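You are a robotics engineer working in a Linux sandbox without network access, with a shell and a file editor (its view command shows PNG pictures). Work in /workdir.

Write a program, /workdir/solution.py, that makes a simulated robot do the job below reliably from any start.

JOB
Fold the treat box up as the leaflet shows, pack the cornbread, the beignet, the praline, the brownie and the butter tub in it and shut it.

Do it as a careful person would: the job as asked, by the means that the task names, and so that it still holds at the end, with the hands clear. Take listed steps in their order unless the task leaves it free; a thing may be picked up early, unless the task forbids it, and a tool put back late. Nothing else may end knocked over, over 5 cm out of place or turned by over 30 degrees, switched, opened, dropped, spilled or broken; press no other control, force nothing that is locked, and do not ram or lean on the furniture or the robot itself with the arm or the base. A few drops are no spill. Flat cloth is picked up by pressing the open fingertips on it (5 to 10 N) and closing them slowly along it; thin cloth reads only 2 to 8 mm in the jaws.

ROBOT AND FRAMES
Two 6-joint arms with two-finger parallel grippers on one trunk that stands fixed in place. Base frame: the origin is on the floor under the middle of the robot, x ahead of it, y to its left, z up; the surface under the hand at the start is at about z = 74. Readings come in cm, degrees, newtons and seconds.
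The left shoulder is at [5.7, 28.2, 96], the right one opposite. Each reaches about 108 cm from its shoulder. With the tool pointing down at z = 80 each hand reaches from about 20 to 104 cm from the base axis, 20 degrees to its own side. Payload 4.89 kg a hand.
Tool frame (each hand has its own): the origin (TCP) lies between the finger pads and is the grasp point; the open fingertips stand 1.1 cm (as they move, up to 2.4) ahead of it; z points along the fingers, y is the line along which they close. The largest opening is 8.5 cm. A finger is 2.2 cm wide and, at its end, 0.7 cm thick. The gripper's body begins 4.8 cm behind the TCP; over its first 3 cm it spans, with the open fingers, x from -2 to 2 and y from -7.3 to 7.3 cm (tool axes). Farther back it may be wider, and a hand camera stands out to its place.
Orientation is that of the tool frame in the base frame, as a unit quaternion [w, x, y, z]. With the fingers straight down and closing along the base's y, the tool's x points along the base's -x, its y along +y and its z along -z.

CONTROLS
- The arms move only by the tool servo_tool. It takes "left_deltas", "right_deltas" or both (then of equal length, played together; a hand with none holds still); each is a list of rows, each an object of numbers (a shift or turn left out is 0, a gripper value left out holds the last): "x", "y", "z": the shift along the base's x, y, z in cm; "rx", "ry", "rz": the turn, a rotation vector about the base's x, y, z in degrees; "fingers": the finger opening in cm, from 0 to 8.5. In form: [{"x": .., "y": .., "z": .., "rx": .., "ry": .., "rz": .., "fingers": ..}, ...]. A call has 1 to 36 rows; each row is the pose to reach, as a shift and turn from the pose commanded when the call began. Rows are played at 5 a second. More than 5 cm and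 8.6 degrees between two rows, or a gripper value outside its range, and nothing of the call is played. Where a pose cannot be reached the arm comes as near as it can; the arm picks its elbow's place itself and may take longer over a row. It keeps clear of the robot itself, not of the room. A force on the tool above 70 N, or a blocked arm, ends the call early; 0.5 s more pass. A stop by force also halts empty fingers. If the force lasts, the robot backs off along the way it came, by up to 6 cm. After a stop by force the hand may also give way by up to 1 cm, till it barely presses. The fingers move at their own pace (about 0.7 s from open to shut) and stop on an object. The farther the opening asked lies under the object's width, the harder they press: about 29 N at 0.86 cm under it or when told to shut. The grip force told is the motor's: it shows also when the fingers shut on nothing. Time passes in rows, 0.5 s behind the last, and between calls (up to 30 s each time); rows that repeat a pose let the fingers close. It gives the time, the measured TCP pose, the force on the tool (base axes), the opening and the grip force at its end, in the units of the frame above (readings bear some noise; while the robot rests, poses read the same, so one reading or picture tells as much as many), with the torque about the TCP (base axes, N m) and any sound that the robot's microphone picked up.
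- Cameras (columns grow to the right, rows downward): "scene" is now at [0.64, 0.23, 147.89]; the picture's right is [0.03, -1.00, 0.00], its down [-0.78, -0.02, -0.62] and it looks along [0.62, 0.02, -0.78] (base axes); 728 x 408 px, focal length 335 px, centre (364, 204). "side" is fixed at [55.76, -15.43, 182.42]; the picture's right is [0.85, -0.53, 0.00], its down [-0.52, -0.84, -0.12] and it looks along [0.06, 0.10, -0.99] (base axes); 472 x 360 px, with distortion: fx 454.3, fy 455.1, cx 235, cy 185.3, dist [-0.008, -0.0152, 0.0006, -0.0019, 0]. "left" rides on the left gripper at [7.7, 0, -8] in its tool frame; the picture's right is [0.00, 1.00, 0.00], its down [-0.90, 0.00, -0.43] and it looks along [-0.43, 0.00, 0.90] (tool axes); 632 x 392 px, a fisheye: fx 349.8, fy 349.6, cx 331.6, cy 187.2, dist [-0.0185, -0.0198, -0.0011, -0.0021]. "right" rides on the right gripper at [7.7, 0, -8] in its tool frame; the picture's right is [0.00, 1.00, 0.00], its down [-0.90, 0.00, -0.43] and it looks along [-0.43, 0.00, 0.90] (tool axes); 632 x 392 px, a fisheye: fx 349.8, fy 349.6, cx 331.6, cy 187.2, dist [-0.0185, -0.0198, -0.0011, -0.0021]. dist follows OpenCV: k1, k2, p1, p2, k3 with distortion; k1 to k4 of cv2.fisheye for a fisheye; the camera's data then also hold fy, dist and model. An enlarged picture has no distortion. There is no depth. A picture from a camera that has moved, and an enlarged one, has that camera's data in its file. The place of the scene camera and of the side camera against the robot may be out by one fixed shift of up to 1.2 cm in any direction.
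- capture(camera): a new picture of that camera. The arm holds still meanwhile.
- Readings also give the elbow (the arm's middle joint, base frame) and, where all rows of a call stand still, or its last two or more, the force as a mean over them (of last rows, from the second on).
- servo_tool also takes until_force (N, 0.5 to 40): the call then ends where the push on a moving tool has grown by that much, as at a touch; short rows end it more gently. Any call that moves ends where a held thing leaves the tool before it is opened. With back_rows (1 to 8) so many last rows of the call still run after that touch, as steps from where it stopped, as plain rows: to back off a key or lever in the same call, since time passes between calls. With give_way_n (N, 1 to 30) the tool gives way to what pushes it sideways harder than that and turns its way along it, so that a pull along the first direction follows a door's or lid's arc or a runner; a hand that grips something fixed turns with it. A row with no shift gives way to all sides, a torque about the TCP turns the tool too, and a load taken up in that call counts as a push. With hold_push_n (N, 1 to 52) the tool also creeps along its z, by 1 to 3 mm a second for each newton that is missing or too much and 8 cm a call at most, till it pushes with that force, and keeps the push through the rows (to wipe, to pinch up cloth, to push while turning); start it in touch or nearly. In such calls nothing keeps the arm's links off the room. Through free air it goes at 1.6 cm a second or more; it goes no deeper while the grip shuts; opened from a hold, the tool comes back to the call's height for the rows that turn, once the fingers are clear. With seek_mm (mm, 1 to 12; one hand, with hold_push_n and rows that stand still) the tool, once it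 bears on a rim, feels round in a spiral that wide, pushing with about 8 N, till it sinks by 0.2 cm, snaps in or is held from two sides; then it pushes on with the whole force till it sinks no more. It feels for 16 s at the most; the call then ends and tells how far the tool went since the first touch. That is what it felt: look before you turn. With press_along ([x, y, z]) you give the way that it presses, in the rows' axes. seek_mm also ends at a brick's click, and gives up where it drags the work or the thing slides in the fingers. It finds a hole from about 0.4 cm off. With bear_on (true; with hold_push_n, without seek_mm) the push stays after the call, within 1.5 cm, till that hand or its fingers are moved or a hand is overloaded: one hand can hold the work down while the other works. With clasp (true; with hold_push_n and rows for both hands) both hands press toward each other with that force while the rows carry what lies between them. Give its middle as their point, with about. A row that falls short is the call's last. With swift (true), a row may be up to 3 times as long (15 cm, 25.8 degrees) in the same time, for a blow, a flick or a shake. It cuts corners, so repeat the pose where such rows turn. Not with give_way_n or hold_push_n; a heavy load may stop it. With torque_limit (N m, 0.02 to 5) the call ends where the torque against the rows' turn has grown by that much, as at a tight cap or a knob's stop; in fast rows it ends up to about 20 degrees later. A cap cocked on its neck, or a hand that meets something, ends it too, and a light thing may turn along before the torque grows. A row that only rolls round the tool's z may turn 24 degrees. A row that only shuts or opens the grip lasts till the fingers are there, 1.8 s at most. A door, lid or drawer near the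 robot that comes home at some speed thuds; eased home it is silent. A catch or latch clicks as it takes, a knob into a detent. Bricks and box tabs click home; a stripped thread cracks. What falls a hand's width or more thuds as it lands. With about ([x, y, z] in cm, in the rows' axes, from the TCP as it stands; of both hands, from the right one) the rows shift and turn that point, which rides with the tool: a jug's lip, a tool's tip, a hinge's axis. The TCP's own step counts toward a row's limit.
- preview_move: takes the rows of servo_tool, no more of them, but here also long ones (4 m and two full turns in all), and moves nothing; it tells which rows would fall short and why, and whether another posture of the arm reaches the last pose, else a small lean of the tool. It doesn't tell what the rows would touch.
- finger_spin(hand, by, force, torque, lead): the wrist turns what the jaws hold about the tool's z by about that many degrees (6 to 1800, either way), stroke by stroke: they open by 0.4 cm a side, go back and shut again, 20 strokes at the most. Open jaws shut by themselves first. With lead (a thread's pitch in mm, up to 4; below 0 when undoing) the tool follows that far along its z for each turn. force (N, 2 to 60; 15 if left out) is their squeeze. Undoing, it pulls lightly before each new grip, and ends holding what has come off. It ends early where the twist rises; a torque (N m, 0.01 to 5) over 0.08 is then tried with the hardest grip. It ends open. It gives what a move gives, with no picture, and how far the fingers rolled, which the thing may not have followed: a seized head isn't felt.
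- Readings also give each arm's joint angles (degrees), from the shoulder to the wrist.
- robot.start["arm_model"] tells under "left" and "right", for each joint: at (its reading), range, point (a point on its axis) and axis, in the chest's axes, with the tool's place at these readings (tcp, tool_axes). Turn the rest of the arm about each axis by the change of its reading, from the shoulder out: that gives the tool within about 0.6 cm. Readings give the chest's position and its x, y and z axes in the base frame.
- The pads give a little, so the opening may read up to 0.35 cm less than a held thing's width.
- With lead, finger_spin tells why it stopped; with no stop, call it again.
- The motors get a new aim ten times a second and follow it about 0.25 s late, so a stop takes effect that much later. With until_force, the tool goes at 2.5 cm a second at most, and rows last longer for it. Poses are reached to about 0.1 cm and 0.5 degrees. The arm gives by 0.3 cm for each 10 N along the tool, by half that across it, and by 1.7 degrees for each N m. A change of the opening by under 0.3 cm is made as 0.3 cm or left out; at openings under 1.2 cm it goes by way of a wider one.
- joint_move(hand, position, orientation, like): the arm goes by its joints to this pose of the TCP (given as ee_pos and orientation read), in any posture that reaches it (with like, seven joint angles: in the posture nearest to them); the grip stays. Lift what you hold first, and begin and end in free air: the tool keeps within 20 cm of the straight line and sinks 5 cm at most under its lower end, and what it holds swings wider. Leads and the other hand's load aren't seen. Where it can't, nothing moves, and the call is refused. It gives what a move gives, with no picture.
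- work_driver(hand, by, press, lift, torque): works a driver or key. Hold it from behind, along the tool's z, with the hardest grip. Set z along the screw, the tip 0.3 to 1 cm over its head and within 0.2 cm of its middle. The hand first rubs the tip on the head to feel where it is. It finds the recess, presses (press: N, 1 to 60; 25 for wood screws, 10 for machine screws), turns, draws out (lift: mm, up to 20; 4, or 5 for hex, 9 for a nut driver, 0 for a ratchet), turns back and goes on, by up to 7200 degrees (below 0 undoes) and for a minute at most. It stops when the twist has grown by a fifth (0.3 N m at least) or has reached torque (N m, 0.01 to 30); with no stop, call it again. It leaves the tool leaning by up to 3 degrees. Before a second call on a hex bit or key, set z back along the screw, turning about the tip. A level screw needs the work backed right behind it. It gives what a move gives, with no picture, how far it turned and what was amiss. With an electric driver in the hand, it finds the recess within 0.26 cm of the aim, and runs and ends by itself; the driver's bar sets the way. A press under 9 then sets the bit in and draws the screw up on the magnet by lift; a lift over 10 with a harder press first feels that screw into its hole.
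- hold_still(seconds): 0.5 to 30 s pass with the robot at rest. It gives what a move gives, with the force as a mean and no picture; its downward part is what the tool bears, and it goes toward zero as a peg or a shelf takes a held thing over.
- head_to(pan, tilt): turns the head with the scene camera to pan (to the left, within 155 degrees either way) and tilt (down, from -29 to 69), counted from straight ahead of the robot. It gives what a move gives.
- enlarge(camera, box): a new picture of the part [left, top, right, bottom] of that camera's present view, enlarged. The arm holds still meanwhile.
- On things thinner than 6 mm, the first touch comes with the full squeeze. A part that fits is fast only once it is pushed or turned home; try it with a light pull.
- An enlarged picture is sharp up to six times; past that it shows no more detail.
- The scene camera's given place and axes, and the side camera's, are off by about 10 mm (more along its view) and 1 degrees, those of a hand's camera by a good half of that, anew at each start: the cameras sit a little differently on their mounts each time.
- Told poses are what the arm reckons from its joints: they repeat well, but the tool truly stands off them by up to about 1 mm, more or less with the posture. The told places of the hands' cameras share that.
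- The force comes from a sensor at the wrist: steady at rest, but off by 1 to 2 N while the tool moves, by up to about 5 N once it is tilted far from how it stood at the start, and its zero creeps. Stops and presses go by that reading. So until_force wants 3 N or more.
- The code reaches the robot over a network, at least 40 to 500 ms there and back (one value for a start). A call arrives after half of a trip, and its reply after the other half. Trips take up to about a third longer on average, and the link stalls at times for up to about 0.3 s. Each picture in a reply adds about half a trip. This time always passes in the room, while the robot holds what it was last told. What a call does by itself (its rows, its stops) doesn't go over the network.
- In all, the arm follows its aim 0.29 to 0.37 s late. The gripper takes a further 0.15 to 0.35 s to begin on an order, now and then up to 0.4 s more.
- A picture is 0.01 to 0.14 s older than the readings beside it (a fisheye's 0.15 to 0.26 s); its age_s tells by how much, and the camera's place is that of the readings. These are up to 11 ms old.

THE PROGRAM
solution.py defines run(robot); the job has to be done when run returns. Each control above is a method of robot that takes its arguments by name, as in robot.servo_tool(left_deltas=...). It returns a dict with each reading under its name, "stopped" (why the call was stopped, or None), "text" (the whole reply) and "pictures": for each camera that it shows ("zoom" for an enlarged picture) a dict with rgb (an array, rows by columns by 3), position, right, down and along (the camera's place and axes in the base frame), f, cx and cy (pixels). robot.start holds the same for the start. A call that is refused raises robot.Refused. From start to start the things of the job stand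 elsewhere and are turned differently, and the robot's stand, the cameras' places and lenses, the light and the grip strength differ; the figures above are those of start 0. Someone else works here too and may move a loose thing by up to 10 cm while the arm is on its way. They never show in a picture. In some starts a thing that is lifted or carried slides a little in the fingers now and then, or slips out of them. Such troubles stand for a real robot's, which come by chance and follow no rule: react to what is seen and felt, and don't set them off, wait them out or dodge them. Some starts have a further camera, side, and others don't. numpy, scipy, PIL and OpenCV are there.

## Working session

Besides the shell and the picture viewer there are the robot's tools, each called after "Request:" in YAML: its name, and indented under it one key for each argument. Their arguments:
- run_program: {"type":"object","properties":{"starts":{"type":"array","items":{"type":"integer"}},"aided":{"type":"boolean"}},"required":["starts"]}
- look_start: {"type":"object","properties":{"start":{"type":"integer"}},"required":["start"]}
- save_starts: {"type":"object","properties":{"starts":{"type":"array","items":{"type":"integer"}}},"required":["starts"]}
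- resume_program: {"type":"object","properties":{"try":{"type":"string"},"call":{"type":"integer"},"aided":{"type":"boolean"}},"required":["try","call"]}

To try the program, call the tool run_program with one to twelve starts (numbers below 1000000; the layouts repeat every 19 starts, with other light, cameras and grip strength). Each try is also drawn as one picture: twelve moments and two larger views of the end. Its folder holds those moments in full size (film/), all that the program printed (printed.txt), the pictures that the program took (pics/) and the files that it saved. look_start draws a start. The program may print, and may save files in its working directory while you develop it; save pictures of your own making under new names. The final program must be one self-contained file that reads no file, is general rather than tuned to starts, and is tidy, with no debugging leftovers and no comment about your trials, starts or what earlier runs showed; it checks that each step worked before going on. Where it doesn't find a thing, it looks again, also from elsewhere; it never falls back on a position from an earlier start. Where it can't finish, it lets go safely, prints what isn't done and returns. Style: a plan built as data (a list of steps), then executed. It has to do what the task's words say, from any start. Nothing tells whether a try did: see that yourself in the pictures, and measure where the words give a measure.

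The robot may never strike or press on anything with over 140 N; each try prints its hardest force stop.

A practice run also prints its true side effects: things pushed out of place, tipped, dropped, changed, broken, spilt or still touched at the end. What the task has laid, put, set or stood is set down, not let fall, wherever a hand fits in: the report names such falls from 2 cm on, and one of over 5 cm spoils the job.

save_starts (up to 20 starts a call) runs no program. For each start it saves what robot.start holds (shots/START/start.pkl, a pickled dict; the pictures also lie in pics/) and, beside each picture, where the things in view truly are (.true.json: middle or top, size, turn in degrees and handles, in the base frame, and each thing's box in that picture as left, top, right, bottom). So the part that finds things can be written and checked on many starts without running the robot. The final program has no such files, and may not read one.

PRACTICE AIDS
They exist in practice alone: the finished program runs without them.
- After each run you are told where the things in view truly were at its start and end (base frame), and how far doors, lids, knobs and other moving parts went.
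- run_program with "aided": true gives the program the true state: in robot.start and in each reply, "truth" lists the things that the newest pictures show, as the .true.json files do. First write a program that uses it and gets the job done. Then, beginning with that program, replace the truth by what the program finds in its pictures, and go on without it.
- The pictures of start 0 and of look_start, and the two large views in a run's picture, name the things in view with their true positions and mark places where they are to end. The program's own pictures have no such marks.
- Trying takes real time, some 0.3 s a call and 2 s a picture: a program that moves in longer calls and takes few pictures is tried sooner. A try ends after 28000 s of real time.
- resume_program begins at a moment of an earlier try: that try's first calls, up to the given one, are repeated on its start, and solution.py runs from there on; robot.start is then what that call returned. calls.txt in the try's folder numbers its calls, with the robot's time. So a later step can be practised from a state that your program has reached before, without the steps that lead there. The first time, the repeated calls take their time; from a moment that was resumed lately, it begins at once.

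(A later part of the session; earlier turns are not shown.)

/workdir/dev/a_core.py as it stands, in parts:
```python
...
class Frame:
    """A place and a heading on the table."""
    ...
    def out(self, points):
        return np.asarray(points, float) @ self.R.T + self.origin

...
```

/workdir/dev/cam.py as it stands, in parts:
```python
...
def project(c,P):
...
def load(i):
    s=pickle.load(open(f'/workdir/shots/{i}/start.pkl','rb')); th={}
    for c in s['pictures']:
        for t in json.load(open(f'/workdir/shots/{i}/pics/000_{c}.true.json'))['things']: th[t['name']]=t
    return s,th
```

```bash
cd /workdir; cat dev/dbg.py; cat dev/e5.py; cat dev/mk.sh; cat dev/fake.py; cat dev/feas.py; cat dev/cam.py; cat dev/mont.py
```

```text
import pickle, base64, time
np.set_printoptions(precision=2, suppress=True, linewidth=200)
SHORT={"right side":"ns","left side":"fs","right front ear":"nfe","left front ear":"ffe","right back ear":"nbe","left back ear":"fbe","front wall":"fw","wall top":"wt","inner wall":"iw","back wall":"bw","lid":"lid","right lid wing":"nw","left lid wing":"fwg","lid flap":"flap"}
SEEN={}; LAST={}
def truth(job):
    for t in job.arms.reply.get("truth",[]): SEEN[t["name"]]=t
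    return SEEN
def log(job,*what):
    r=job.arms.reply; truth(job); out=[]
    for t in r.get("truth",[]):
        if t["name"]=="treat box": out.insert(0,f"box{job.box.into(t['centre'])} {wrap(t['yaw']+180-job.box.yaw):.0f}/{t['tilt']}")
        elif t["name"][10:] in SHORT and abs(t["now"]-LAST.get(t["name"],0))>1.2: out.append(f"{SHORT[t['name'][10:]]}={t['now']:.0f}"); LAST[t["name"]]=t["now"]
    F=[np.round(job.arms.force(h)@job.box.R,1) for h in HANDS]
    snd=[l for l in r["text"].split("\n") if any(k in l for k in ("sound","heard","click","thud","icrophone"))]
    print(f"#{N[0]} t{r['t']:.0f}",*what,*out[:1],*sorted(out[1:]),"F",*F,*snd)
N=[0]
class Counting:
    def __init__(s,robot): s.r=robot; s.start=robot.start; s.Refused=robot.Refused
    def __getattr__(s,k):
        def f(**kw):
            r=getattr(s.r,k)(**kw); N[0]+=1
            bad=[l for l in r["text"].split("\n") if "leant" in l or "its limit" in l or "out of reach" in l]
            if bad: print(N[0],bad,r["left_joint angles"],r["right_joint angles"])
            return r
        return f
def true_frames(job):
    t=truth(job); b=t["treat box"]; job.box=Frame((*b["centre"][:2],74),b["yaw"]+180)
    if job.room is None:
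        l=t["box leaflet"]; f=Frame((*l["centre"][:2],74),l["yaw"]+90); job.room=Room(Frame(f.out((-32,0,0)),f.yaw))
def look(job,p=(0,0,2),rad=14,cam="scene"):
    r=job.arms.robot.capture(camera=cam); c=r["pictures"][cam]
    d=job.box.out(p)-c["position"]; z=d@c["along"]
    u=c["cx"]+c["f"]*(d@c["right"])/z; v=c["cy"]+c["f"]*(d@c["down"])/z; k=rad*c["f"]/z; H,W=c["rgb"].shape[:2]
    for t in r.get("truth",[]): SEEN[t["name"]]=t
    job.arms.robot.enlarge(camera=cam,box=[int(max(0,u-k*W/H)),int(max(0,v-k)),int(min(W,u+k*W/H)),int(min(H,v+k))])
_ts=Job.take_stance
def _take(self,stance,*a):
    first=a[0]
    def d(P): R=self.box.R.T@P.R; return f"cam{heading(R[:,0]):.0f} lean{np.degrees(np.arccos(np.clip(-R[2,2],-1,1))):.0f}@{heading(-R[:,2]):.0f}"
    if stance.hand: print(f"  stance {stance.room:.1f} {stance.hand} {d(first)} hold{self.box.into(stance.hold.p+stance.hold.R[:,2]*2.4)[:2].round(0)} {d(stance.hold)}")
    _ts(self,stance,*a)
Job.take_stance=_take
_play=Arms.play
VERB=[None]
def _p(self,rows,**kw):
    r=_play(self,rows,**kw); job=VERB[0]
    if job:
        for h in rows:
            e=(self.pose(h).p-self.told[h].p)@job.box.R
            print(f"   {N[0]} {h[0]} {'T' if r else '-'} tip{job.box.into(self.fingertip(h))} err{e} F{np.round(self.force(h)@job.box.R,1)}")
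    return r
Arms.play=_p
def verbose(job,on): VERB[0]=job if on else None
STATE=None
def steps_run(robot,steps):
    job=Job(Counting(robot)); first=0
    if STATE:
        first,N[0],d,told,seen=pickle.loads(base64.b64decode(STATE)); SEEN.update(seen)
        job.box=Frame(*d["box"]); job.room=Room(Frame(*d["table"])); job.angles=d["angles"]; job.holding={h:Pose(*v) for h,v in d["holding"].items()}; job.__dict__.update(d.get("more",{}))
        job.arms.told={h:Pose(*v) for h,v in told.items()}
    for i,(name,*args) in list(enumerate(steps))[first:]:
        true_frames(job)
        d=dict(box=(job.box.origin,job.box.yaw),table=(job.room.table.origin,job.room.table.yaw),angles=job.angles,holding={h:tuple(v) for h,v in job.holding.items()})
        pickle.dump((i,N[0],d,{h:tuple(v) for h,v in job.arms.told.items()},SEEN),open(f"state{i}.pkl","wb"))
        t=time.time(); print(f"== {i} {getattr(name,'__name__',name)} {args} at call {N[0]}")
        try: (getattr(job,name) if isinstance(name,str) else lambda *a: name(job,*a))(*args)
        except Trouble as e: log(job,"TROUBLE",e); break
        log(job,"done")
    look(job)
def shift(job): job.shift_box(Frame((66,-12,74),0))
def run(robot):
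    steps_run(robot,[("fold_side","far"),("fold_side","near")]+[("fold_ear",s,e) for e in ("back","front") for s in ("near","far")]+[("raise_front",),("tuck_front",),(shift,),("fold_wing","far"),("fold_wing","near"),("fold_flap",),("lift_lid",),("raise_lid",),("shut_lid",)])
#!/bin/bash
# mk.sh main.py [run_dir state_index]
cd /workdir; cat dev/a_core.py dev/b_skills.py dev/dbg.py $1 > solution.py
if [ -n "$2" ]; then python3 - "$2" "$3" <<'PY'
import sys,base64,glob,pickle
d=glob.glob(f'/workdir/runs/{sys.argv[1]}*')[0]; f=glob.glob(f'{d}/**/state{sys.argv[2]}.pkl',recursive=True)[0]
b=open(f,'rb').read(); print(d,'call',pickle.loads(b)[1])
open('/workdir/solution.py','a').write(f'STATE={base64.b64encode(b)!r}\n')
PY
fi
"dry run without physics"
import sys,json,time; sys.path.insert(0,'/workdir/dev')
from cam import load
import os; os.chdir('/tmp')
exec(open('/workdir/solution.py').read())
class Fake:
    Refused=RuntimeError
    def __init__(s,i):
        st,th=load(i); s.start=dict(st); s.start['truth']=list(th.values()); s.t=0
        s.P={h:(vec(*st[h+'_ee_pos']),DOWN,8.5) for h in HANDS}; s.last=s.start
    def rep(s,stop=None):
        r=dict(s.start); r['t']=s.t; r['text']='as much as was asked' if stop else ''; r['stopped']=stop
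        for h,(p,R,w) in s.P.items():
            q=Rotation.from_matrix(R).as_quat(); r[h+'_ee_pos']=p; r[h+'_orientation']=[q[3],*q[:3]]; r[h+'_grip_width']=w
        return r
    def servo_tool(s,**kw):
        for h in HANDS:
            rows=kw.get(h+'_deltas')
            if not rows: continue
            A=np.array([[r[k] for k in('x','y','z','rx','ry','rz')] for r in rows]); A=np.vstack([np.zeros(6),A])
            assert len(rows)<=36 and np.linalg.norm(np.diff(A[:,:3],axis=0),axis=1).max()<=5.0
            Rs=Rotation.from_rotvec(np.radians(A[:,3:])); assert np.degrees((Rs[1:]*Rs[:-1].inv()).magnitude()).max()<=8.6
            f=0.55 if 'until_force' in kw else 1
            p,R,w=s.P[h]; s.P[h]=(p+f*A[-1,:3],turned(f*A[-1,3:])@R,rows[-1]['fingers']); n=len(rows)
        s.t+=n*.2+.9
        return s.rep('touch' if 'until_force' in kw else None)
    def capture(s,**kw): return s.rep()
    enlarge=hold_still=head_to=capture
_tf=true_frames
def true_frames(job):
    if job.box is None: _tf(job)
Job.bear_on_edge=lambda s,h,at,L,*a:L-0.3
Arms.force=lambda s,h:vec(0,0,5.0)
Job.feel_table=lambda s,*a:(0.0,vec(0,0,0))
for i in eval(sys.argv[1]):
    t=time.time(); SEEN.clear(); run(Fake(i)); print('cpu',round(time.time()-t,1))
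import sys,pickle,itertools
exec(open('/workdir/dev/a_core.py').read()+open('/workdir/dev/b_skills.py').read())
from multiprocessing import Pool
L=pickle.load(open('/workdir/dev/layouts.pkl','rb'))
class Skip(Exception): pass
def ts(self,stance,*a): raise Skip(stance)
Job.take_stance=ts
_bs=Job.best_stance
def bs(self,*a,**k): raise Skip(_bs(self,*a,**k))
Job.best_stance=bs
class R: start={f'{h}_{k}':v for h in HANDS for k,v in(('orientation',[0,0,1,0]),('ee_pos',[50,0,100]),('grip_width',8))}
A=[(("fold_side","far"),{"far side":91,"far front ear":-15,"far back ear":-15}),(("fold_side","near"),{"near side":91,"near front ear":-15,"near back ear":-15})]+[(("fold_ear",s,e),{f"{s} {e} ear":90}) for e in("back","front") for s in("near","far")]+[(("raise_front",),{"front wall": 48, "wall top": 14, "inner wall": 12}),(("tuck_front",),{"front wall":90,"wall top":90,"inner wall":90})]
B=[(("fold_wing","far"),{"far wing":99}),(("fold_wing","near"),{"near wing":99}),(("fold_flap",),{"flap":62}),(("lift_lid",),{"back wall":12,"lid":17}),(("raise_lid",),{"back wall":40,"lid":24}),(("shut_lid",),{})]
def ev(a):
    i,phase,depth,yaw=a
    T=Frame(*L[i]['table']); edge=T.into(L[i]['board'][0])[1]-12.3
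    job=Job(R); job.room=Room(T); out=''
    job.box=Frame(T.out((depth,edge-(22.5 if phase=='A' else 12)-abs(yaw)*0.12,0)),T.yaw+yaw)
    if phase=='B':
        for _,d in A: job.angles.update(d)
    for (n,*args),d in (A if phase=='A' else B):
        try: getattr(job,n)(*args)
        except Skip as e: s=e.args[0]; out+=f" {max(s.room,-9):4.1f}{(s.hand or '-')[0]}"
        job.angles.update(d)
    return f"{i:2d} {phase} d{depth} y{yaw:3d} {job.box.origin[:2].round()} {out}"
with Pool(2) as p:
    for r in p.imap(ev,itertools.product(*map(eval,sys.argv[1:5]))): print(r)
import json,cv2,numpy as np,pickle
def project(c,P):
    D=np.asarray(P,float)-np.array(c['position']); x=D@np.array(c['right']); y=D@np.array(c['down']); z=D@np.array(c['along'])
    fy=c.get('fy',c['f'])
    if c.get('model')=='fisheye':
        r=np.hypot(x,y)+1e-9; t=np.arctan2(r,z); k=c['dist']; td=t*(1+k[0]*t**2+k[1]*t**4+k[2]*t**6+k[3]*t**8)
        return c['cx']+c['f']*td*x/r, c['cy']+fy*td*y/r
    x=x/z;y=y/z
    if 'dist' in c:
        k1,k2,p1,p2,k3=c['dist']; r2=x*x+y*y; g=1+k1*r2+k2*r2**2+k3*r2**3
        x,y=x*g+2*p1*x*y+p2*(r2+2*x*x), y*g+p1*(r2+2*y*y)+2*p2*x*y
    return c['cx']+c['f']*x, c['cy']+fy*y
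def load(i):
    s=pickle.load(open(f'/workdir/shots/{i}/start.pkl','rb')); th={}
    for c in s['pictures']:
        for t in json.load(open(f'/workdir/shots/{i}/pics/000_{c}.true.json'))['things']: th[t['name']]=t
    return s,th
import sys,glob
from PIL import Image, ImageDraw
d=sorted(glob.glob('/workdir/runs/*'))[-1] if sys.argv[1]=='last' else glob.glob(f'/workdir/runs/{sys.argv[1]}*')[0]
pat=sys.argv[2]; cols=int(sys.argv[3]); 
fs=sorted(glob.glob(f'{d}/pics/*{pat}.png')); fs=[f for f in fs if '/000_' not in f]
if len(sys.argv)>4: fs=eval('fs['+sys.argv[4]+']')
sc=float(sys.argv[5]) if len(sys.argv)>5 else 1
ims=[Image.open(f) for f in fs]; ims=[i.resize((int(i.width*sc),int(i.height*sc)),Image.LANCZOS) for i in ims]
w=max(i.width for i in ims);h=max(i.height for i in ims)
W=Image.new('RGB',(w*cols,h*((len(ims)+cols-1)//cols)))
for j,im in enumerate(ims):
    ImageDraw.Draw(im).text((3,3),fs[j].split('/')[-1],fill=(255,255,0)); W.paste(im,((j%cols)*w,(j//cols)*h))
W.save('/tmp/a.png'); print(d,len(fs),W.size)
```

View /workdir/start0/pics/000_scene.png

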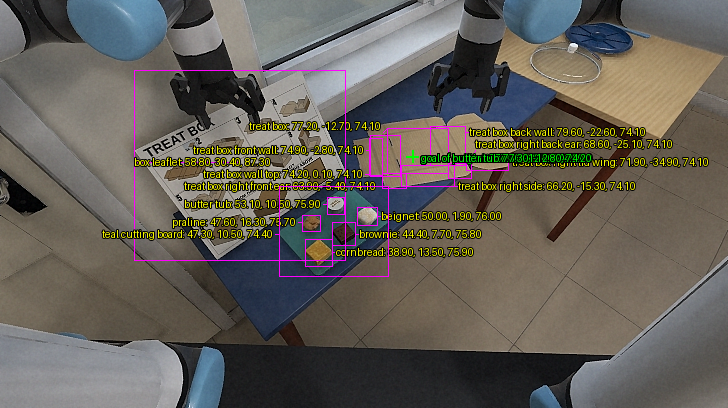

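```bash
cd /workdir; ls runs | tail -8; ls runs/045*; ls runs/045*/* | head -60; cat shots/0/pics/000_scene.true.json | python3 -c "
import json,sys
d=json.load(sys.stdin); print(d.keys())
for t in d['things']: print(t)"; cat dev/e9.py
```

```text
043_start12
043_start13
043_start3
043_start4
044_start12
044_start4
044_start5
045_start5
calls.txt
film
film.png
pics
printed.txt
solution.py
state11.pkl
state12.pkl
state13.pkl
state14.pkl
runs/045_start5/calls.txt
runs/045_start5/film.png
runs/045_start5/printed.txt
runs/045_start5/solution.py
runs/045_start5/state11.pkl
runs/045_start5/state12.pkl
runs/045_start5/state13.pkl
runs/045_start5/state14.pkl

runs/045_start5/film:
00_336s.png
01_355s.png
02_379s.png
03_401s.png
04_423s.png
05_447s.png
06_473s.png
07_497s.png
08_509s.png
09_520s.png
10_545s.png
11_546s.png

runs/045_start5/pics:
254_scene.json
254_scene.png
255_zoom.json
255_zoom.png
260_scene.json
260_scene.png
261_zoom.json
261_zoom.png
269_scene.json
269_scene.png
270_zoom.json
270_zoom.png
279_scene.json
279_scene.png
280_zoom.json
280_zoom.png
dict_keys(['time_s', 'things'])
{'name': 'treat box', 'centre': [77.2, -12.7, 74.1], 'size': [17.2, 14.9, 0.2], 'yaw': -167.0, 'tilt': 0, 'foot_top_z': [74.0, 74.2], 'box': [387, 128, 448, 173]}
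{'name': 'cornbread', 'centre': [38.9, 13.5, 75.9], 'size': [4.6, 4.6, 2.3], 'yaw': -42.0, 'tilt': 0, 'foot_top_z': [74.8, 77.1], 'box': [305, 239, 332, 266]}
{'name': 'treat box inside', 'top': [77.3, -12.8, 74.2], 'size': [14.6, 11.6], 'yaw': -167.0}
{'name': 'beignet', 'centre': [50.0, 1.9, 76.0], 'size': [4.7, 4.5, 2.4], 'yaw': -43.0, 'tilt': 0, 'foot_top_z': [74.8, 77.2], 'box': [357, 207, 377, 225]}
{'name': 'praline', 'centre': [47.6, 16.3, 75.7], 'size': [4.3, 4.1, 1.8], 'yaw': -26.0, 'tilt': 0, 'foot_top_z': [74.8, 76.6], 'box': [302, 215, 320, 231]}
{'name': 'brownie', 'centre': [44.4, 7.7, 75.8], 'size': [4.2, 4.2, 2.1], 'yaw': -52.0, 'tilt': 0, 'foot_top_z': [74.8, 76.9], 'box': [332, 222, 355, 245]}
{'name': 'butter tub', 'centre': [53.1, 10.5, 75.9], 'size': [4.5, 4.5, 2.3], 'yaw': -46.0, 'tilt': 0, 'foot_top_z': [74.8, 77.1], 'box': [327, 197, 344, 214]}
{'name': 'box leaflet', 'centre': [58.8, 30.4, 87.3], 'size': [42.0, 19.3, 26.5], 'yaw': -45.0, 'tilt': 0, 'foot_top_z': [74.0, 100.5], 'box': [134, 70, 345, 260]}
{'name': 'treat box right side', 'centre': [66.2, -15.3, 74.1], 'moves': 'turns', 'axis': [-0.23, 0.97, 0.0], 'pivot': [68.9, -14.7, 74.1], 'now': -0.0, 'shut_open': [90.0, 0.0], 'box': [401, 165, 454, 186]}
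{'name': 'treat box right front ear', 'centre': [63.9, -5.4, 74.1], 'handles': [[63.8, -3.1, 74.1]], 'moves': 'turns', 'axis': [0.97, 0.23, 0.0], 'pivot': [64.5, -8.3, 74.1], 'now': -0.0, 'shut_open': [90.0, 0.0], 'box': [382, 173, 406, 188]}
{'name': 'treat box right back ear', 'centre': [68.6, -25.1, 74.1], 'handles': [[69.5, -27.2, 74.1]], 'moves': 'turns', 'axis': [-0.97, -0.23, 0.0], 'pivot': [67.9, -22.3, 74.1], 'now': 0.0, 'shut_open': [90.0, 0.0], 'box': [448, 163, 471, 178]}
{'name': 'teal cutting board', 'centre': [47.3, 10.5, 74.4], 'size': [24.0, 17.0, 0.8], 'yaw': -46.0, 'tilt': 0, 'foot_top_z': [74.0, 74.8], 'box': [279, 186, 388, 276]}
{'name': 'treat box front wall', 'centre': [74.9, -2.8, 74.1], 'moves': 'turns', 'axis': [0.97, 0.23, 0.0], 'pivot': [75.5, -5.4, 74.1], 'now': -0.0, 'shut_open': [90.0, 0.0], 'box': [370, 135, 400, 176]}
{'name': 'treat box back wall', 'centre': [79.6, -22.6, 74.1], 'moves': 'turns', 'axis': [-0.97, -0.23, 0.0], 'pivot': [79.0, -20.0, 74.1], 'now': -0.0, 'shut_open': [90.0, 0.0], 'box': [430, 126, 465, 165]}
{'name': 'treat box right lid wing', 'centre': [71.9, -34.9, 74.1], 'handles': [[70.4, -36.6, 74.1]], 'moves': 'turns', 'axis': [-0.23, 0.97, 0.0], 'pivot': [73.8, -34.1, 74.1], 'now': 0.0, 'shut_open': [90.0, 0.0], 'box': [466, 155, 508, 170]}
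{'name': 'treat box wall top', 'centre': [74.2, 0.1, 74.1], 'moves': 'turns', 'axis': [0.97, 0.23, 0.0], 'pivot': [74.3, -0.2, 74.1], 'now': -0.0, 'shut_open': [90.0, 0.0], 'box': [369, 138, 382, 175]}
def run(robot):
    job=Job(Counting(robot)); true_frames(job); A=job.arms; T=job.room.table
    V={(68.9,-23):(0.25,-0.3,0.25,-0.3,0.25,-0.1),(46.2,-26.1):(1.6,-0.3,0.25,-0.1),(38.8,-23.6):(0.6,-0.2,0.6,-0.2,0.6,-0.2,0.25,-0.1)}
    seq=V[min(V,key=lambda k:np.linalg.norm(job.box.origin[:2]-k))]; print("seq",seq)
    job.travel(right=job.parked("right"))
    for n in ("cornbread","beignet","praline","butter tub"):
        for k in range(3):
            t=SEEN[n]; f=Frame((*t["centre"][:2],74.8),T.yaw+wrap(t["yaw"]+90-T.yaw,180)); w=t["size"][0]
            job.travel(left=f.tip((0,0,(9,4,3.5)[k]),tool(180),6.4))
            A.reply=A.robot.capture(camera="left"); truth(job)
        A.move("left",[f.tip((0,0,0.75),tool(180),6.4)],dwell=1)
        out=[]
        for d in seq:
            A.move("left",[f.tip((0,0,0.75),tool(180),w+d)],dwell=4); out.append(f"{A.reply['left_grip_width']}:{A.reply['left_finger_force']}")
        A.move("left",[f.tip((0,0,0.75),tool(180),6.2)],dwell=4)
        A.move("left",[f.tip((0,0,9),tool(180),6.2)])
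        print(n,w,*out)
```

```bash
cd /workdir; ls runs | head -20; ls runs/001*/pics; ls runs/002*/pics; ls pics | head; cat runs/001*/printed.txt | head -30
```

```text
002_start0
003_start9
004_start9
005_start9
006_start9
007_start3
008_start5
009_start5
010_start5
011_start5
012_start9
013_start9
014_start5
015_start24
015_start5
016_start5
017_start5
018_start5
019_start5
020_start5
000_left.json
000_left.png
000_right.json
000_right.png
000_scene.json
000_scene.png
000_side.json
000_side.png
001_zoom.json
001_zoom.png
002_zoom.json
002_zoom.png
003_zoom.json
003_zoom.png
004_zoom.json
004_zoom.png
005_zoom.json
005_zoom.png
006_zoom.json
006_zoom.png
007_zoom.json
007_zoom.png
008_zoom.json
008_zoom.png
009_zoom.json
009_zoom.png
010_zoom.json
010_zoom.pngls: cannot access 'runs/001*/pics': No such file or directory
cat: 'runs/001*/printed.txt': No such file or directory
```

```bash
cd /workdir; python3 dev/mont.py 002 zoom 4 0:12 0.5
```

```text
/workdir/runs/002_start0 10 (1456, 948)
```

View /tmp/a.png

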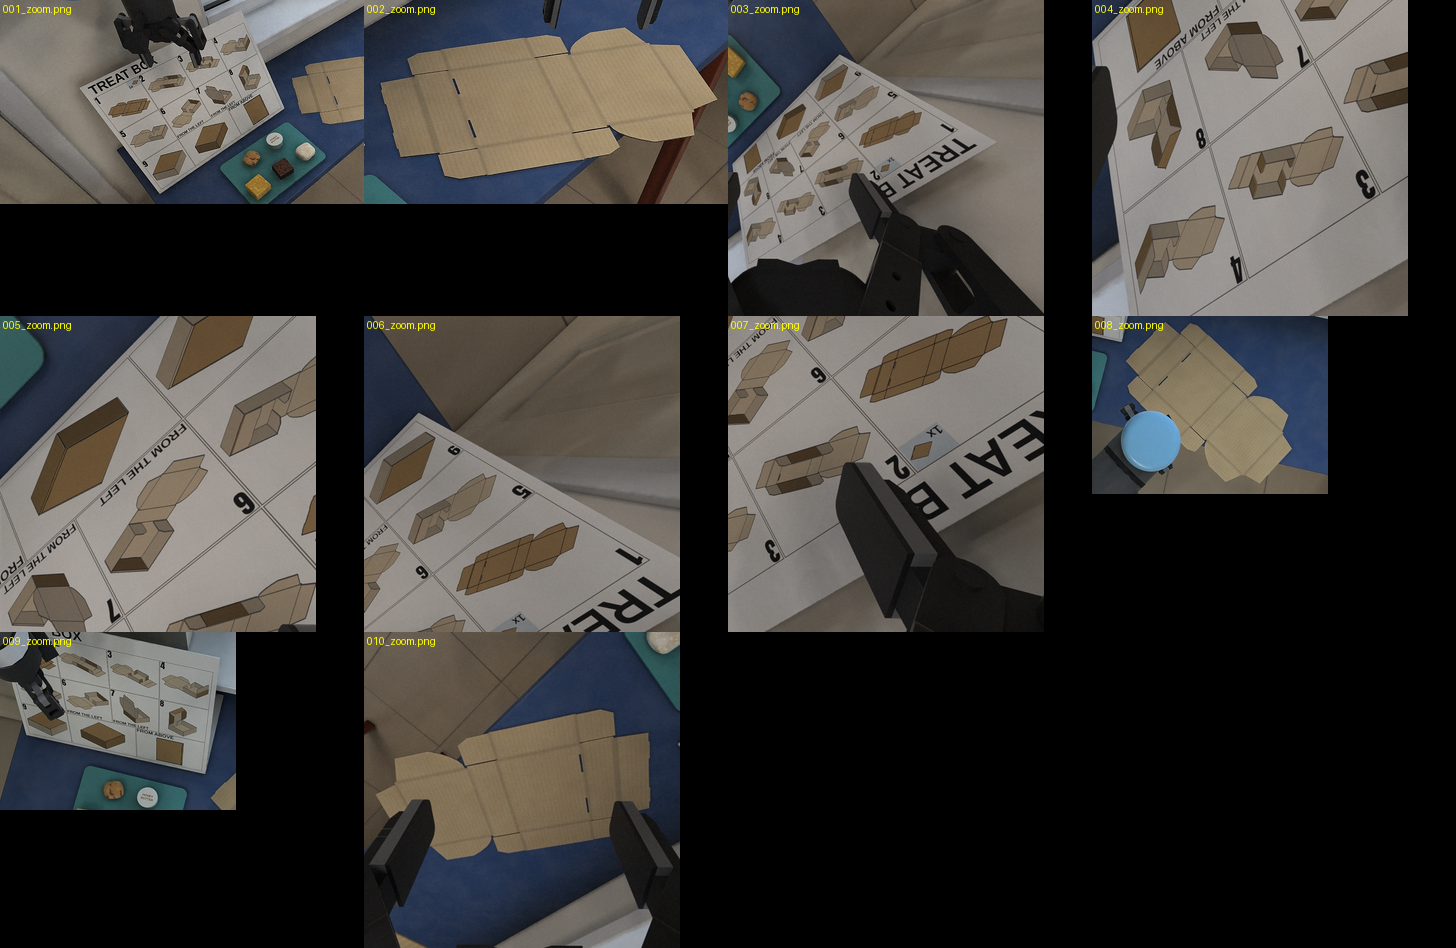

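```bash
cd /workdir; python3 -c "
from PIL import Image
a=Image.open('runs/002_start0/pics/004_zoom.png').rotate(180); b=Image.open('runs/002_start0/pics/005_zoom.png').rotate(180)
W=Image.new('RGB',(a.width*2,a.height)); W.paste(a,(0,0)); W.paste(b,(a.width,0)); W.save('/tmp/a.png')"
```

```text
(no output)
```

View /tmp/a.png

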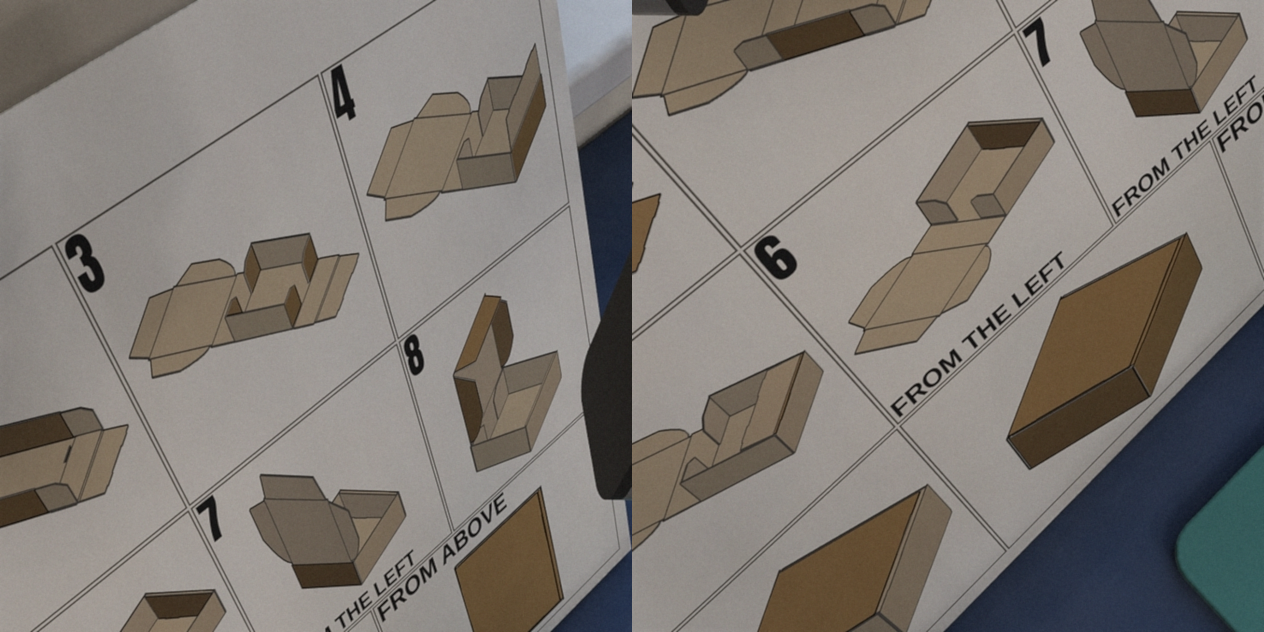

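```bash
cd /workdir; cat > /tmp/m1.py <<'E'
import sys,pickle; sys.path.insert(0,'dev')
exec(open('dev/a_core.py').read())
from cam import *
L=pickle.load(open('dev/layouts.pkl','rb'))
ims=[]
for i in range(19):
    s,th=load(i); T=Frame(*L[i]['table']); c=s['pictures']['scene']
    a,d=np.meshgrid(np.arange(45,-100,-0.4),np.arange(58,-14,-0.4))
    u,v=project(c,T.out(np.stack([d,a,0*a],-1)))
    im=cv2.remap(c['rgb'],u.astype('f4'),v.astype('f4'),cv2.INTER_LINEAR)
    for aa in (21.2,-21.2): cv2.circle(im,(int((45-aa)/.4),int((58-22.5)/.4)),2,(255,0,0),-1)
    cv2.line(im,(0,int(58/.4)),(20,int(58/.4)),(255,255,0))
    cv2.putText(im,str(i),(3,15),0,.5,(255,255,0)); ims.append(im)
    print(i,np.round(T.origin[:2],1),round(T.yaw),list(s['pictures']),s['head pan, tilt'] if 'head pan, tilt' in s else '')
ims.append(0*im)
cv2.imwrite('/tmp/a.png',np.vstack([np.hstack(ims[k:k+4]) for k in range(0,20,4)])[...,::-1])
print(s.keys(), {k:v for k,v in s['pictures']['left'].items() if k!='rgb'})
E
OMP_NUM_THREADS=1 python3 /tmp/m1.py
```

```text
0 [36.2  7.8] 45 ['scene', 'right', 'left', 'side'] [1.4, 51.5]
1 [20.8 20.5] 2 ['scene', 'right', 'left', 'side'] [-11.5, 63.3]
2 [19.9 10.5] 0 ['scene', 'right', 'left', 'side'] [-14.2, 61.8]
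3 [19.9 20.5] 0 ['scene', 'right', 'left', 'side'] [-8.2, 61.9]
4 [24.6 13.8] 1 ['scene', 'right', 'left', 'side'] [-7.9, 60.1]
5 [49.9 20.5] 0 ['scene', 'right', 'left', 'side'] [1.4, 49.7]
6 [25.6 16.4] -1 ['scene', 'right', 'left', 'side'] [-12.2, 61.3]
7 [24.9 15.5] 0 ['scene', 'right', 'left', 'side'] [-14.4, 60.5]
8 [19.9 25.5] 0 ['scene', 'right', 'left', 'side'] [11.4, 64.7]
9 [30. 24.] 0 ['scene', 'right', 'left', 'side'] [3.7, 58.8]
10 [19.9 15.5] 0 ['scene', 'right', 'left', 'side'] [-3.4, 63.5]
11 [19.6 19.4] 1 ['scene', 'right', 'left', 'side'] [-9.7, 62.7]
12 [19.8 22.4] -2 ['scene', 'right', 'left', 'side'] [-4.9, 59.6]
13 [26.1 16.4] 0 ['scene', 'right', 'left', 'side'] [-6.4, 60.8]
14 [24.9 25.5] 0 ['scene', 'right', 'left', 'side'] [-1.7, 60.4]
15 [19.9 20.5] 0 ['scene', 'right', 'left', 'side'] [2.1, 62.7]
16 [19.9 20.5] 0 ['scene', 'right', 'left', 'side'] [1.5, 62.3]
17 [25.  24.6] -1 ['scene', 'right', 'left', 'side'] [3.8, 60.8]
18 [20.9 21.9] -1 ['scene', 'right', 'left', 'side'] [-4.8, 62.4]
dict_keys(['stopped', 'text', 't', 'left_ee_pos', 'left_orientation', 'left_wrist_force', 'left_wrist_torque', 'left_grip_width', 'left_finger_force', 'left_joint angles', 'left_elbow', 'right_ee_pos', 'right_orientation', 'right_wrist_force', 'right_wrist_torque', 'right_grip_width', 'right_finger_force', 'right_joint angles', 'right_elbow', 'chest position', 'chest axes', 'head pan, tilt', 'pictures', 'arm_model']) {'position': array([ 43.07,  23.98, 110.28]), 'right': array([-0.0012,  1.    ,  0.0016]), 'down': array([9.028e-01, 4.000e-04, 4.301e-01]), 'along': array([ 0.4301,  0.002 , -0.9028]), 'f': 349.8, 'cx': 331.6, 'cy': 187.2, 'fy': 349.6, 'dist': array([-0.0185, -0.0198, -0.0011, -0.0021]), 'model': 'fisheye', 'age_s': 0.239}
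```

View /tmp/a.png

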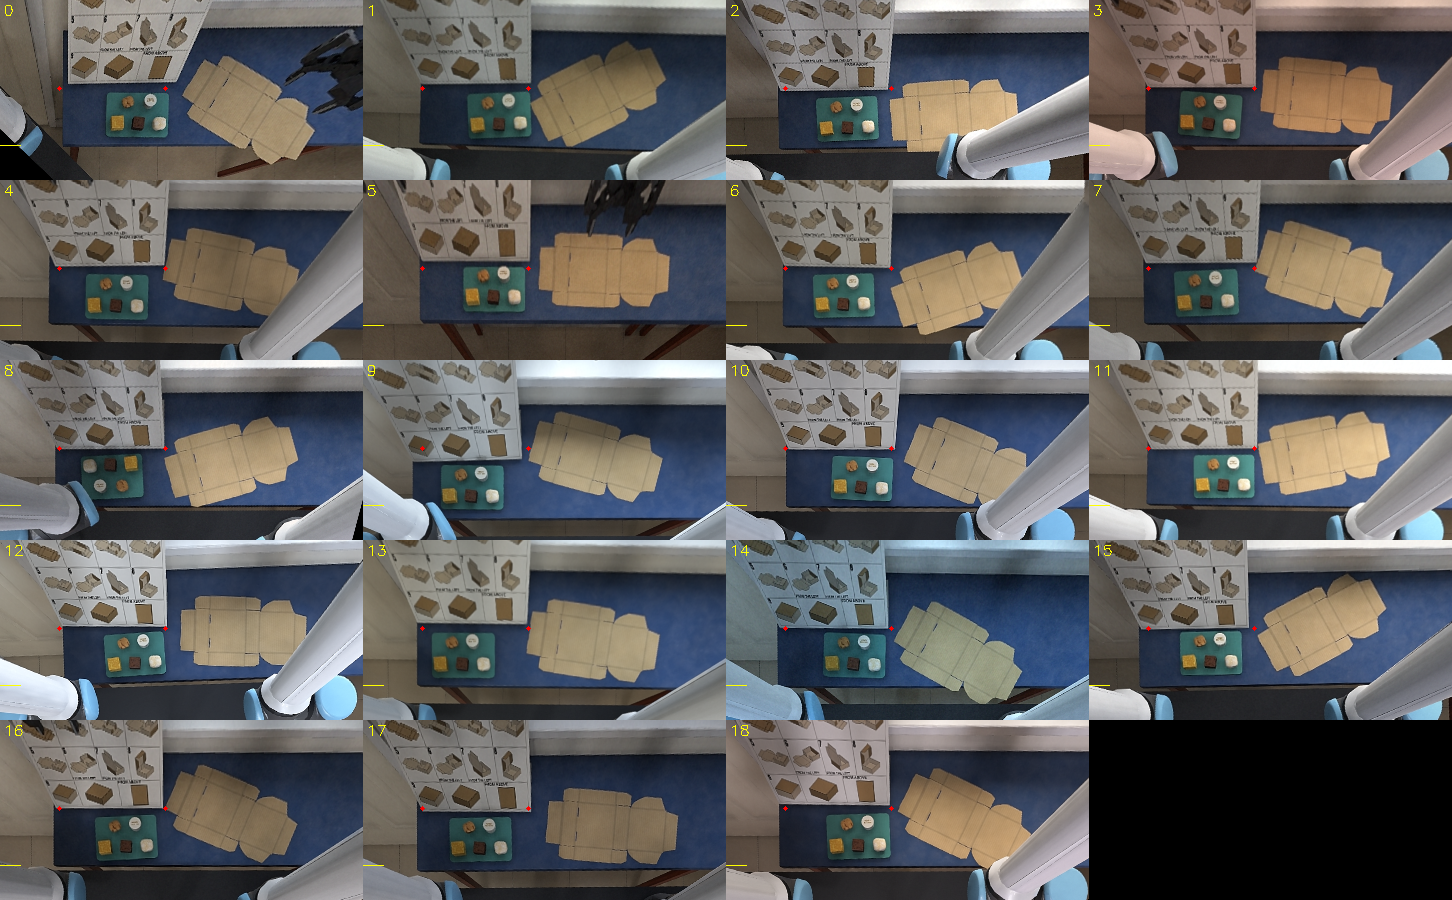

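```bash
cd /workdir; grep -h -i "click\|thud" runs/0[2-4]*/printed.txt | cut -c1-260 | head -20; echo; grep -n -B8 -A3 -i "click" runs/040*/printed.txt | cut -c1-200 | head -60; echo; head -c 1500 runs/045_start5/calls.txt; cat runs/045_start5/printed.txt | cut -c1-200 | tail -42
```

```text
#212 t500 up box[0.  0.  0.1] 0/0 iw=91 wt=88 F [-3.6  0.8 18.4] [ 0.5 -1.2 -0.1] heard: click, click


1 5.1 s servo_tool
2 6.5 s servo_tool
3 8.2 s servo_tool
4 9.6 s servo_tool
5 11.2 s servo_tool
6 13.5 s servo_tool
7 15.2 s servo_tool
8 16.4 s servo_tool
9 19.2 s servo_tool
10 20.8 s servo_tool
11 22.1 s servo_tool
12 24.5 s servo_tool
13 27.9 s servo_tool
14 33.5 s hold_still
15 34.8 s servo_tool
16 36.4 s servo_tool
17 39.9 s servo_tool
18 41.3 s servo_tool
19 42.9 s servo_tool
20 44.4 s servo_tool
21 46.0 s servo_tool
22 48.5 s servo_tool
23 50.2 s servo_tool
24 51.4 s servo_tool
25 52.6 s servo_tool
26 55.4 s servo_tool
27 57.1 s servo_tool
28 58.3 s servo_tool
29 59.5 s servo_tool
30 60.8 s servo_tool
31 62.0 s servo_tool
32 63.2 s servo_tool
33 64.3 s servo_tool
34 65.7 s servo_tool
35 67.8 s servo_tool
36 69.5 s servo_tool
37 70.7 s servo_tool
38 71.9 s servo_tool
39 73.2 s servo_tool
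40 75.8 s servo_tool
41 77.4 s servo_tool
42 78.7 s servo_tool
43 79.9 s servo_tool
44 81.1 s servo_tool
45 83.6 s servo_tool
46 87.0 s servo_tool
47 92.5 s hold_still
48 93.8 s servo_tool
49 95.4 s servo_tool
50 101.0 s servo_tool
51 102.4 s servo_tool
52 103.9 s servo_tool
53 105.3 s servo_tool
54 107.4 s servo_tool
55 112.8 s servo_tool
56 119.3 s hold_still
57 124.0 s servo_tool
58 125.4 s servo_tool
59 127.2 s servo_tool
60 128.6 s servo_tool
61 130.0 s servo_tool
62 131.1 s servo_tool
63 136.2 s servo_tool
64 137.7 s servo_tool
65 139.2 s servo_tool
66 140.7 s servo_tool
67 142.7 s servo_tool
68 148.2 s servo_tool
69 154.7 s hold_still
70 159.3 s servo_tool
71 160.8 s servo_tool
== 11 fold_flap [] at call 177
  stance 2.0 right cam-90 lean13@90 hold[  0. -15.] cam60 lean25@60
#190 t439 lifted box[0.  0.  0.1] 0/0 fbe=90 flap=60 fs=91 fwg=100 nbe=91 ns=91 nw=99 F [-5.2  4.1 20.2] [ 1.6 -3.   1.6]
#192 t447 flap box[0.  0.  0.1] 0/0 flap=106 F [-5.   3.9 20.1] [ 1.5 -2.   0.1]
#193 t449 done box[0.  0.  0.1] 0/0 flap=61 F [-5.7  4.4 20.6] [ 1.2  0.  -0.7]
== 12 lift_lid [] at call 193
  stance 2.0 right cam180 lean26@-90 hold[0. 8.] cam90 lean25@90
#199 t464 gripped 0.21 box[0.1 0.  0.1] 0/0 flap=64 fw=90 iw=91 wt=88 F [-4.9  1.3 20.3] [0.1 0.4 0.4]
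#200 t470 up box[0.1 0.  0.3] 0/2 flap=67 lid=38 F [-2.9  2.5 20.4] [ 0.4 -0.8 -1.1]
#202 t476 done box[0.1 0.  0.1] 0/0 flap=61 lid=14 F [-2.2  0.9 19.8] [ 1.2 -0.5 -0.2]
== 13 raise_lid [] at call 202
  stance 2.0 right cam-90 lean30@-90 hold[-0.  8.] cam90 lean25@90
#205 t488 up box[0.1 0.  0.1] 0/0 bw=90 lid=48 F [-2.3  1.  19.3] [-0.2 -1.3  0.3]
#209 t497 rest box[0.1 0.  0.1] 0/0 lid=24 F [-2.4  1.3 18.9] [-0.3 -0.4 -1.1]
#209 t497 done box[0.1 0.  0.1] 0/0 F [-2.4  1.3 18.9] [-0.3 -0.4 -1.1]
== 14 shut_lid [] at call 209
  stance 2.0 right cam180 lean38@-90 hold[-0.  8.] cam90 lean25@90
#211 t506 up box[0.  0.  0.2] 0/0 lid=50 nfe=90 F [-2.3  0.9 18.9] [-0.3 -1.8 -0.4]
#213 t509 backed box[0.  0.4 0.1] 0/0 lid=57 F [-0.6  0.6 -0.2] [-0.4 -0.9  0.5]
#217 t512 (62, 66) box[0.  0.2 0.1] 0/0 flap=69 lid=62 F [-0.5  0.5  0.6] [-0.9 -0.6 -0.3]
#218 t514 (63, 78) box[0.  0.  0.1] 0/0 flap=76 lid=64 F [-0.4  1.5  0.8] [-0.7 -1.2 -0.3]
#219 t515 (64, 90) box[0.  0.  0.1] 0/0 flap=88 F [0.  1.9 1.1] [-0.6 -1.8 -0.4]
#220 t516 (66, 102) box[ 0.  -0.1  0.1] 0/0 flap=100 lid=67 F [-0.7  2.3  0.7] [-0.8 -2.1 -0.5]
#221 t518 (71, 105) box[ 0.  -0.1  0.1] 0/0 flap=104 lid=72 F [-1.2  1.9  0.8] [-0.7 -2.2 -0.4]
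#222 t520 (76, 105) box[0.  0.  0.1] 0/0 lid=77 F [-0.6  2.1  0.7] [-0.7 -2.2 -0.6]
#225 t522 let box[0.  0.3 0.1] 0/0 bw=87 flap=94 F [-0.7  0.5  0.2] [-0.6 -0.6  0. ]
#226 t524 76 box[0.  0.3 0.1] 0/0 lid=79 F [-0.6  0.1  0.9] [-0.6 -0.6 -0.2]
#227 t526 83 box[0.  0.3 0.1] 0/0 flap=92 lid=85 F [-0.7  0.3  0.8] [-0.6 -0.5 -0.1]
#228 t527 90.5 box[0.  0.3 0.1] 0/0 bw=88 flap=87 lid=93 F [-0.7  0.5  0.3] [-0.7 -0.7  0. ]
#230 t533 off box[0.  0.3 0.1] 0/0 F [-0.6  0.9 -0.4] [-0.6 -0.6 -0.1]
#231 t535 off box[0.  0.3 0.1] 0/0 F [-1.   0.5 -0.2] [-0.3 -0.7 -0.7]
#232 t545 done box[0.  0.3 0.1] 0/0 F [-1.1  0.2 -0.4] [-0.5 -0.4 -0.6]
```

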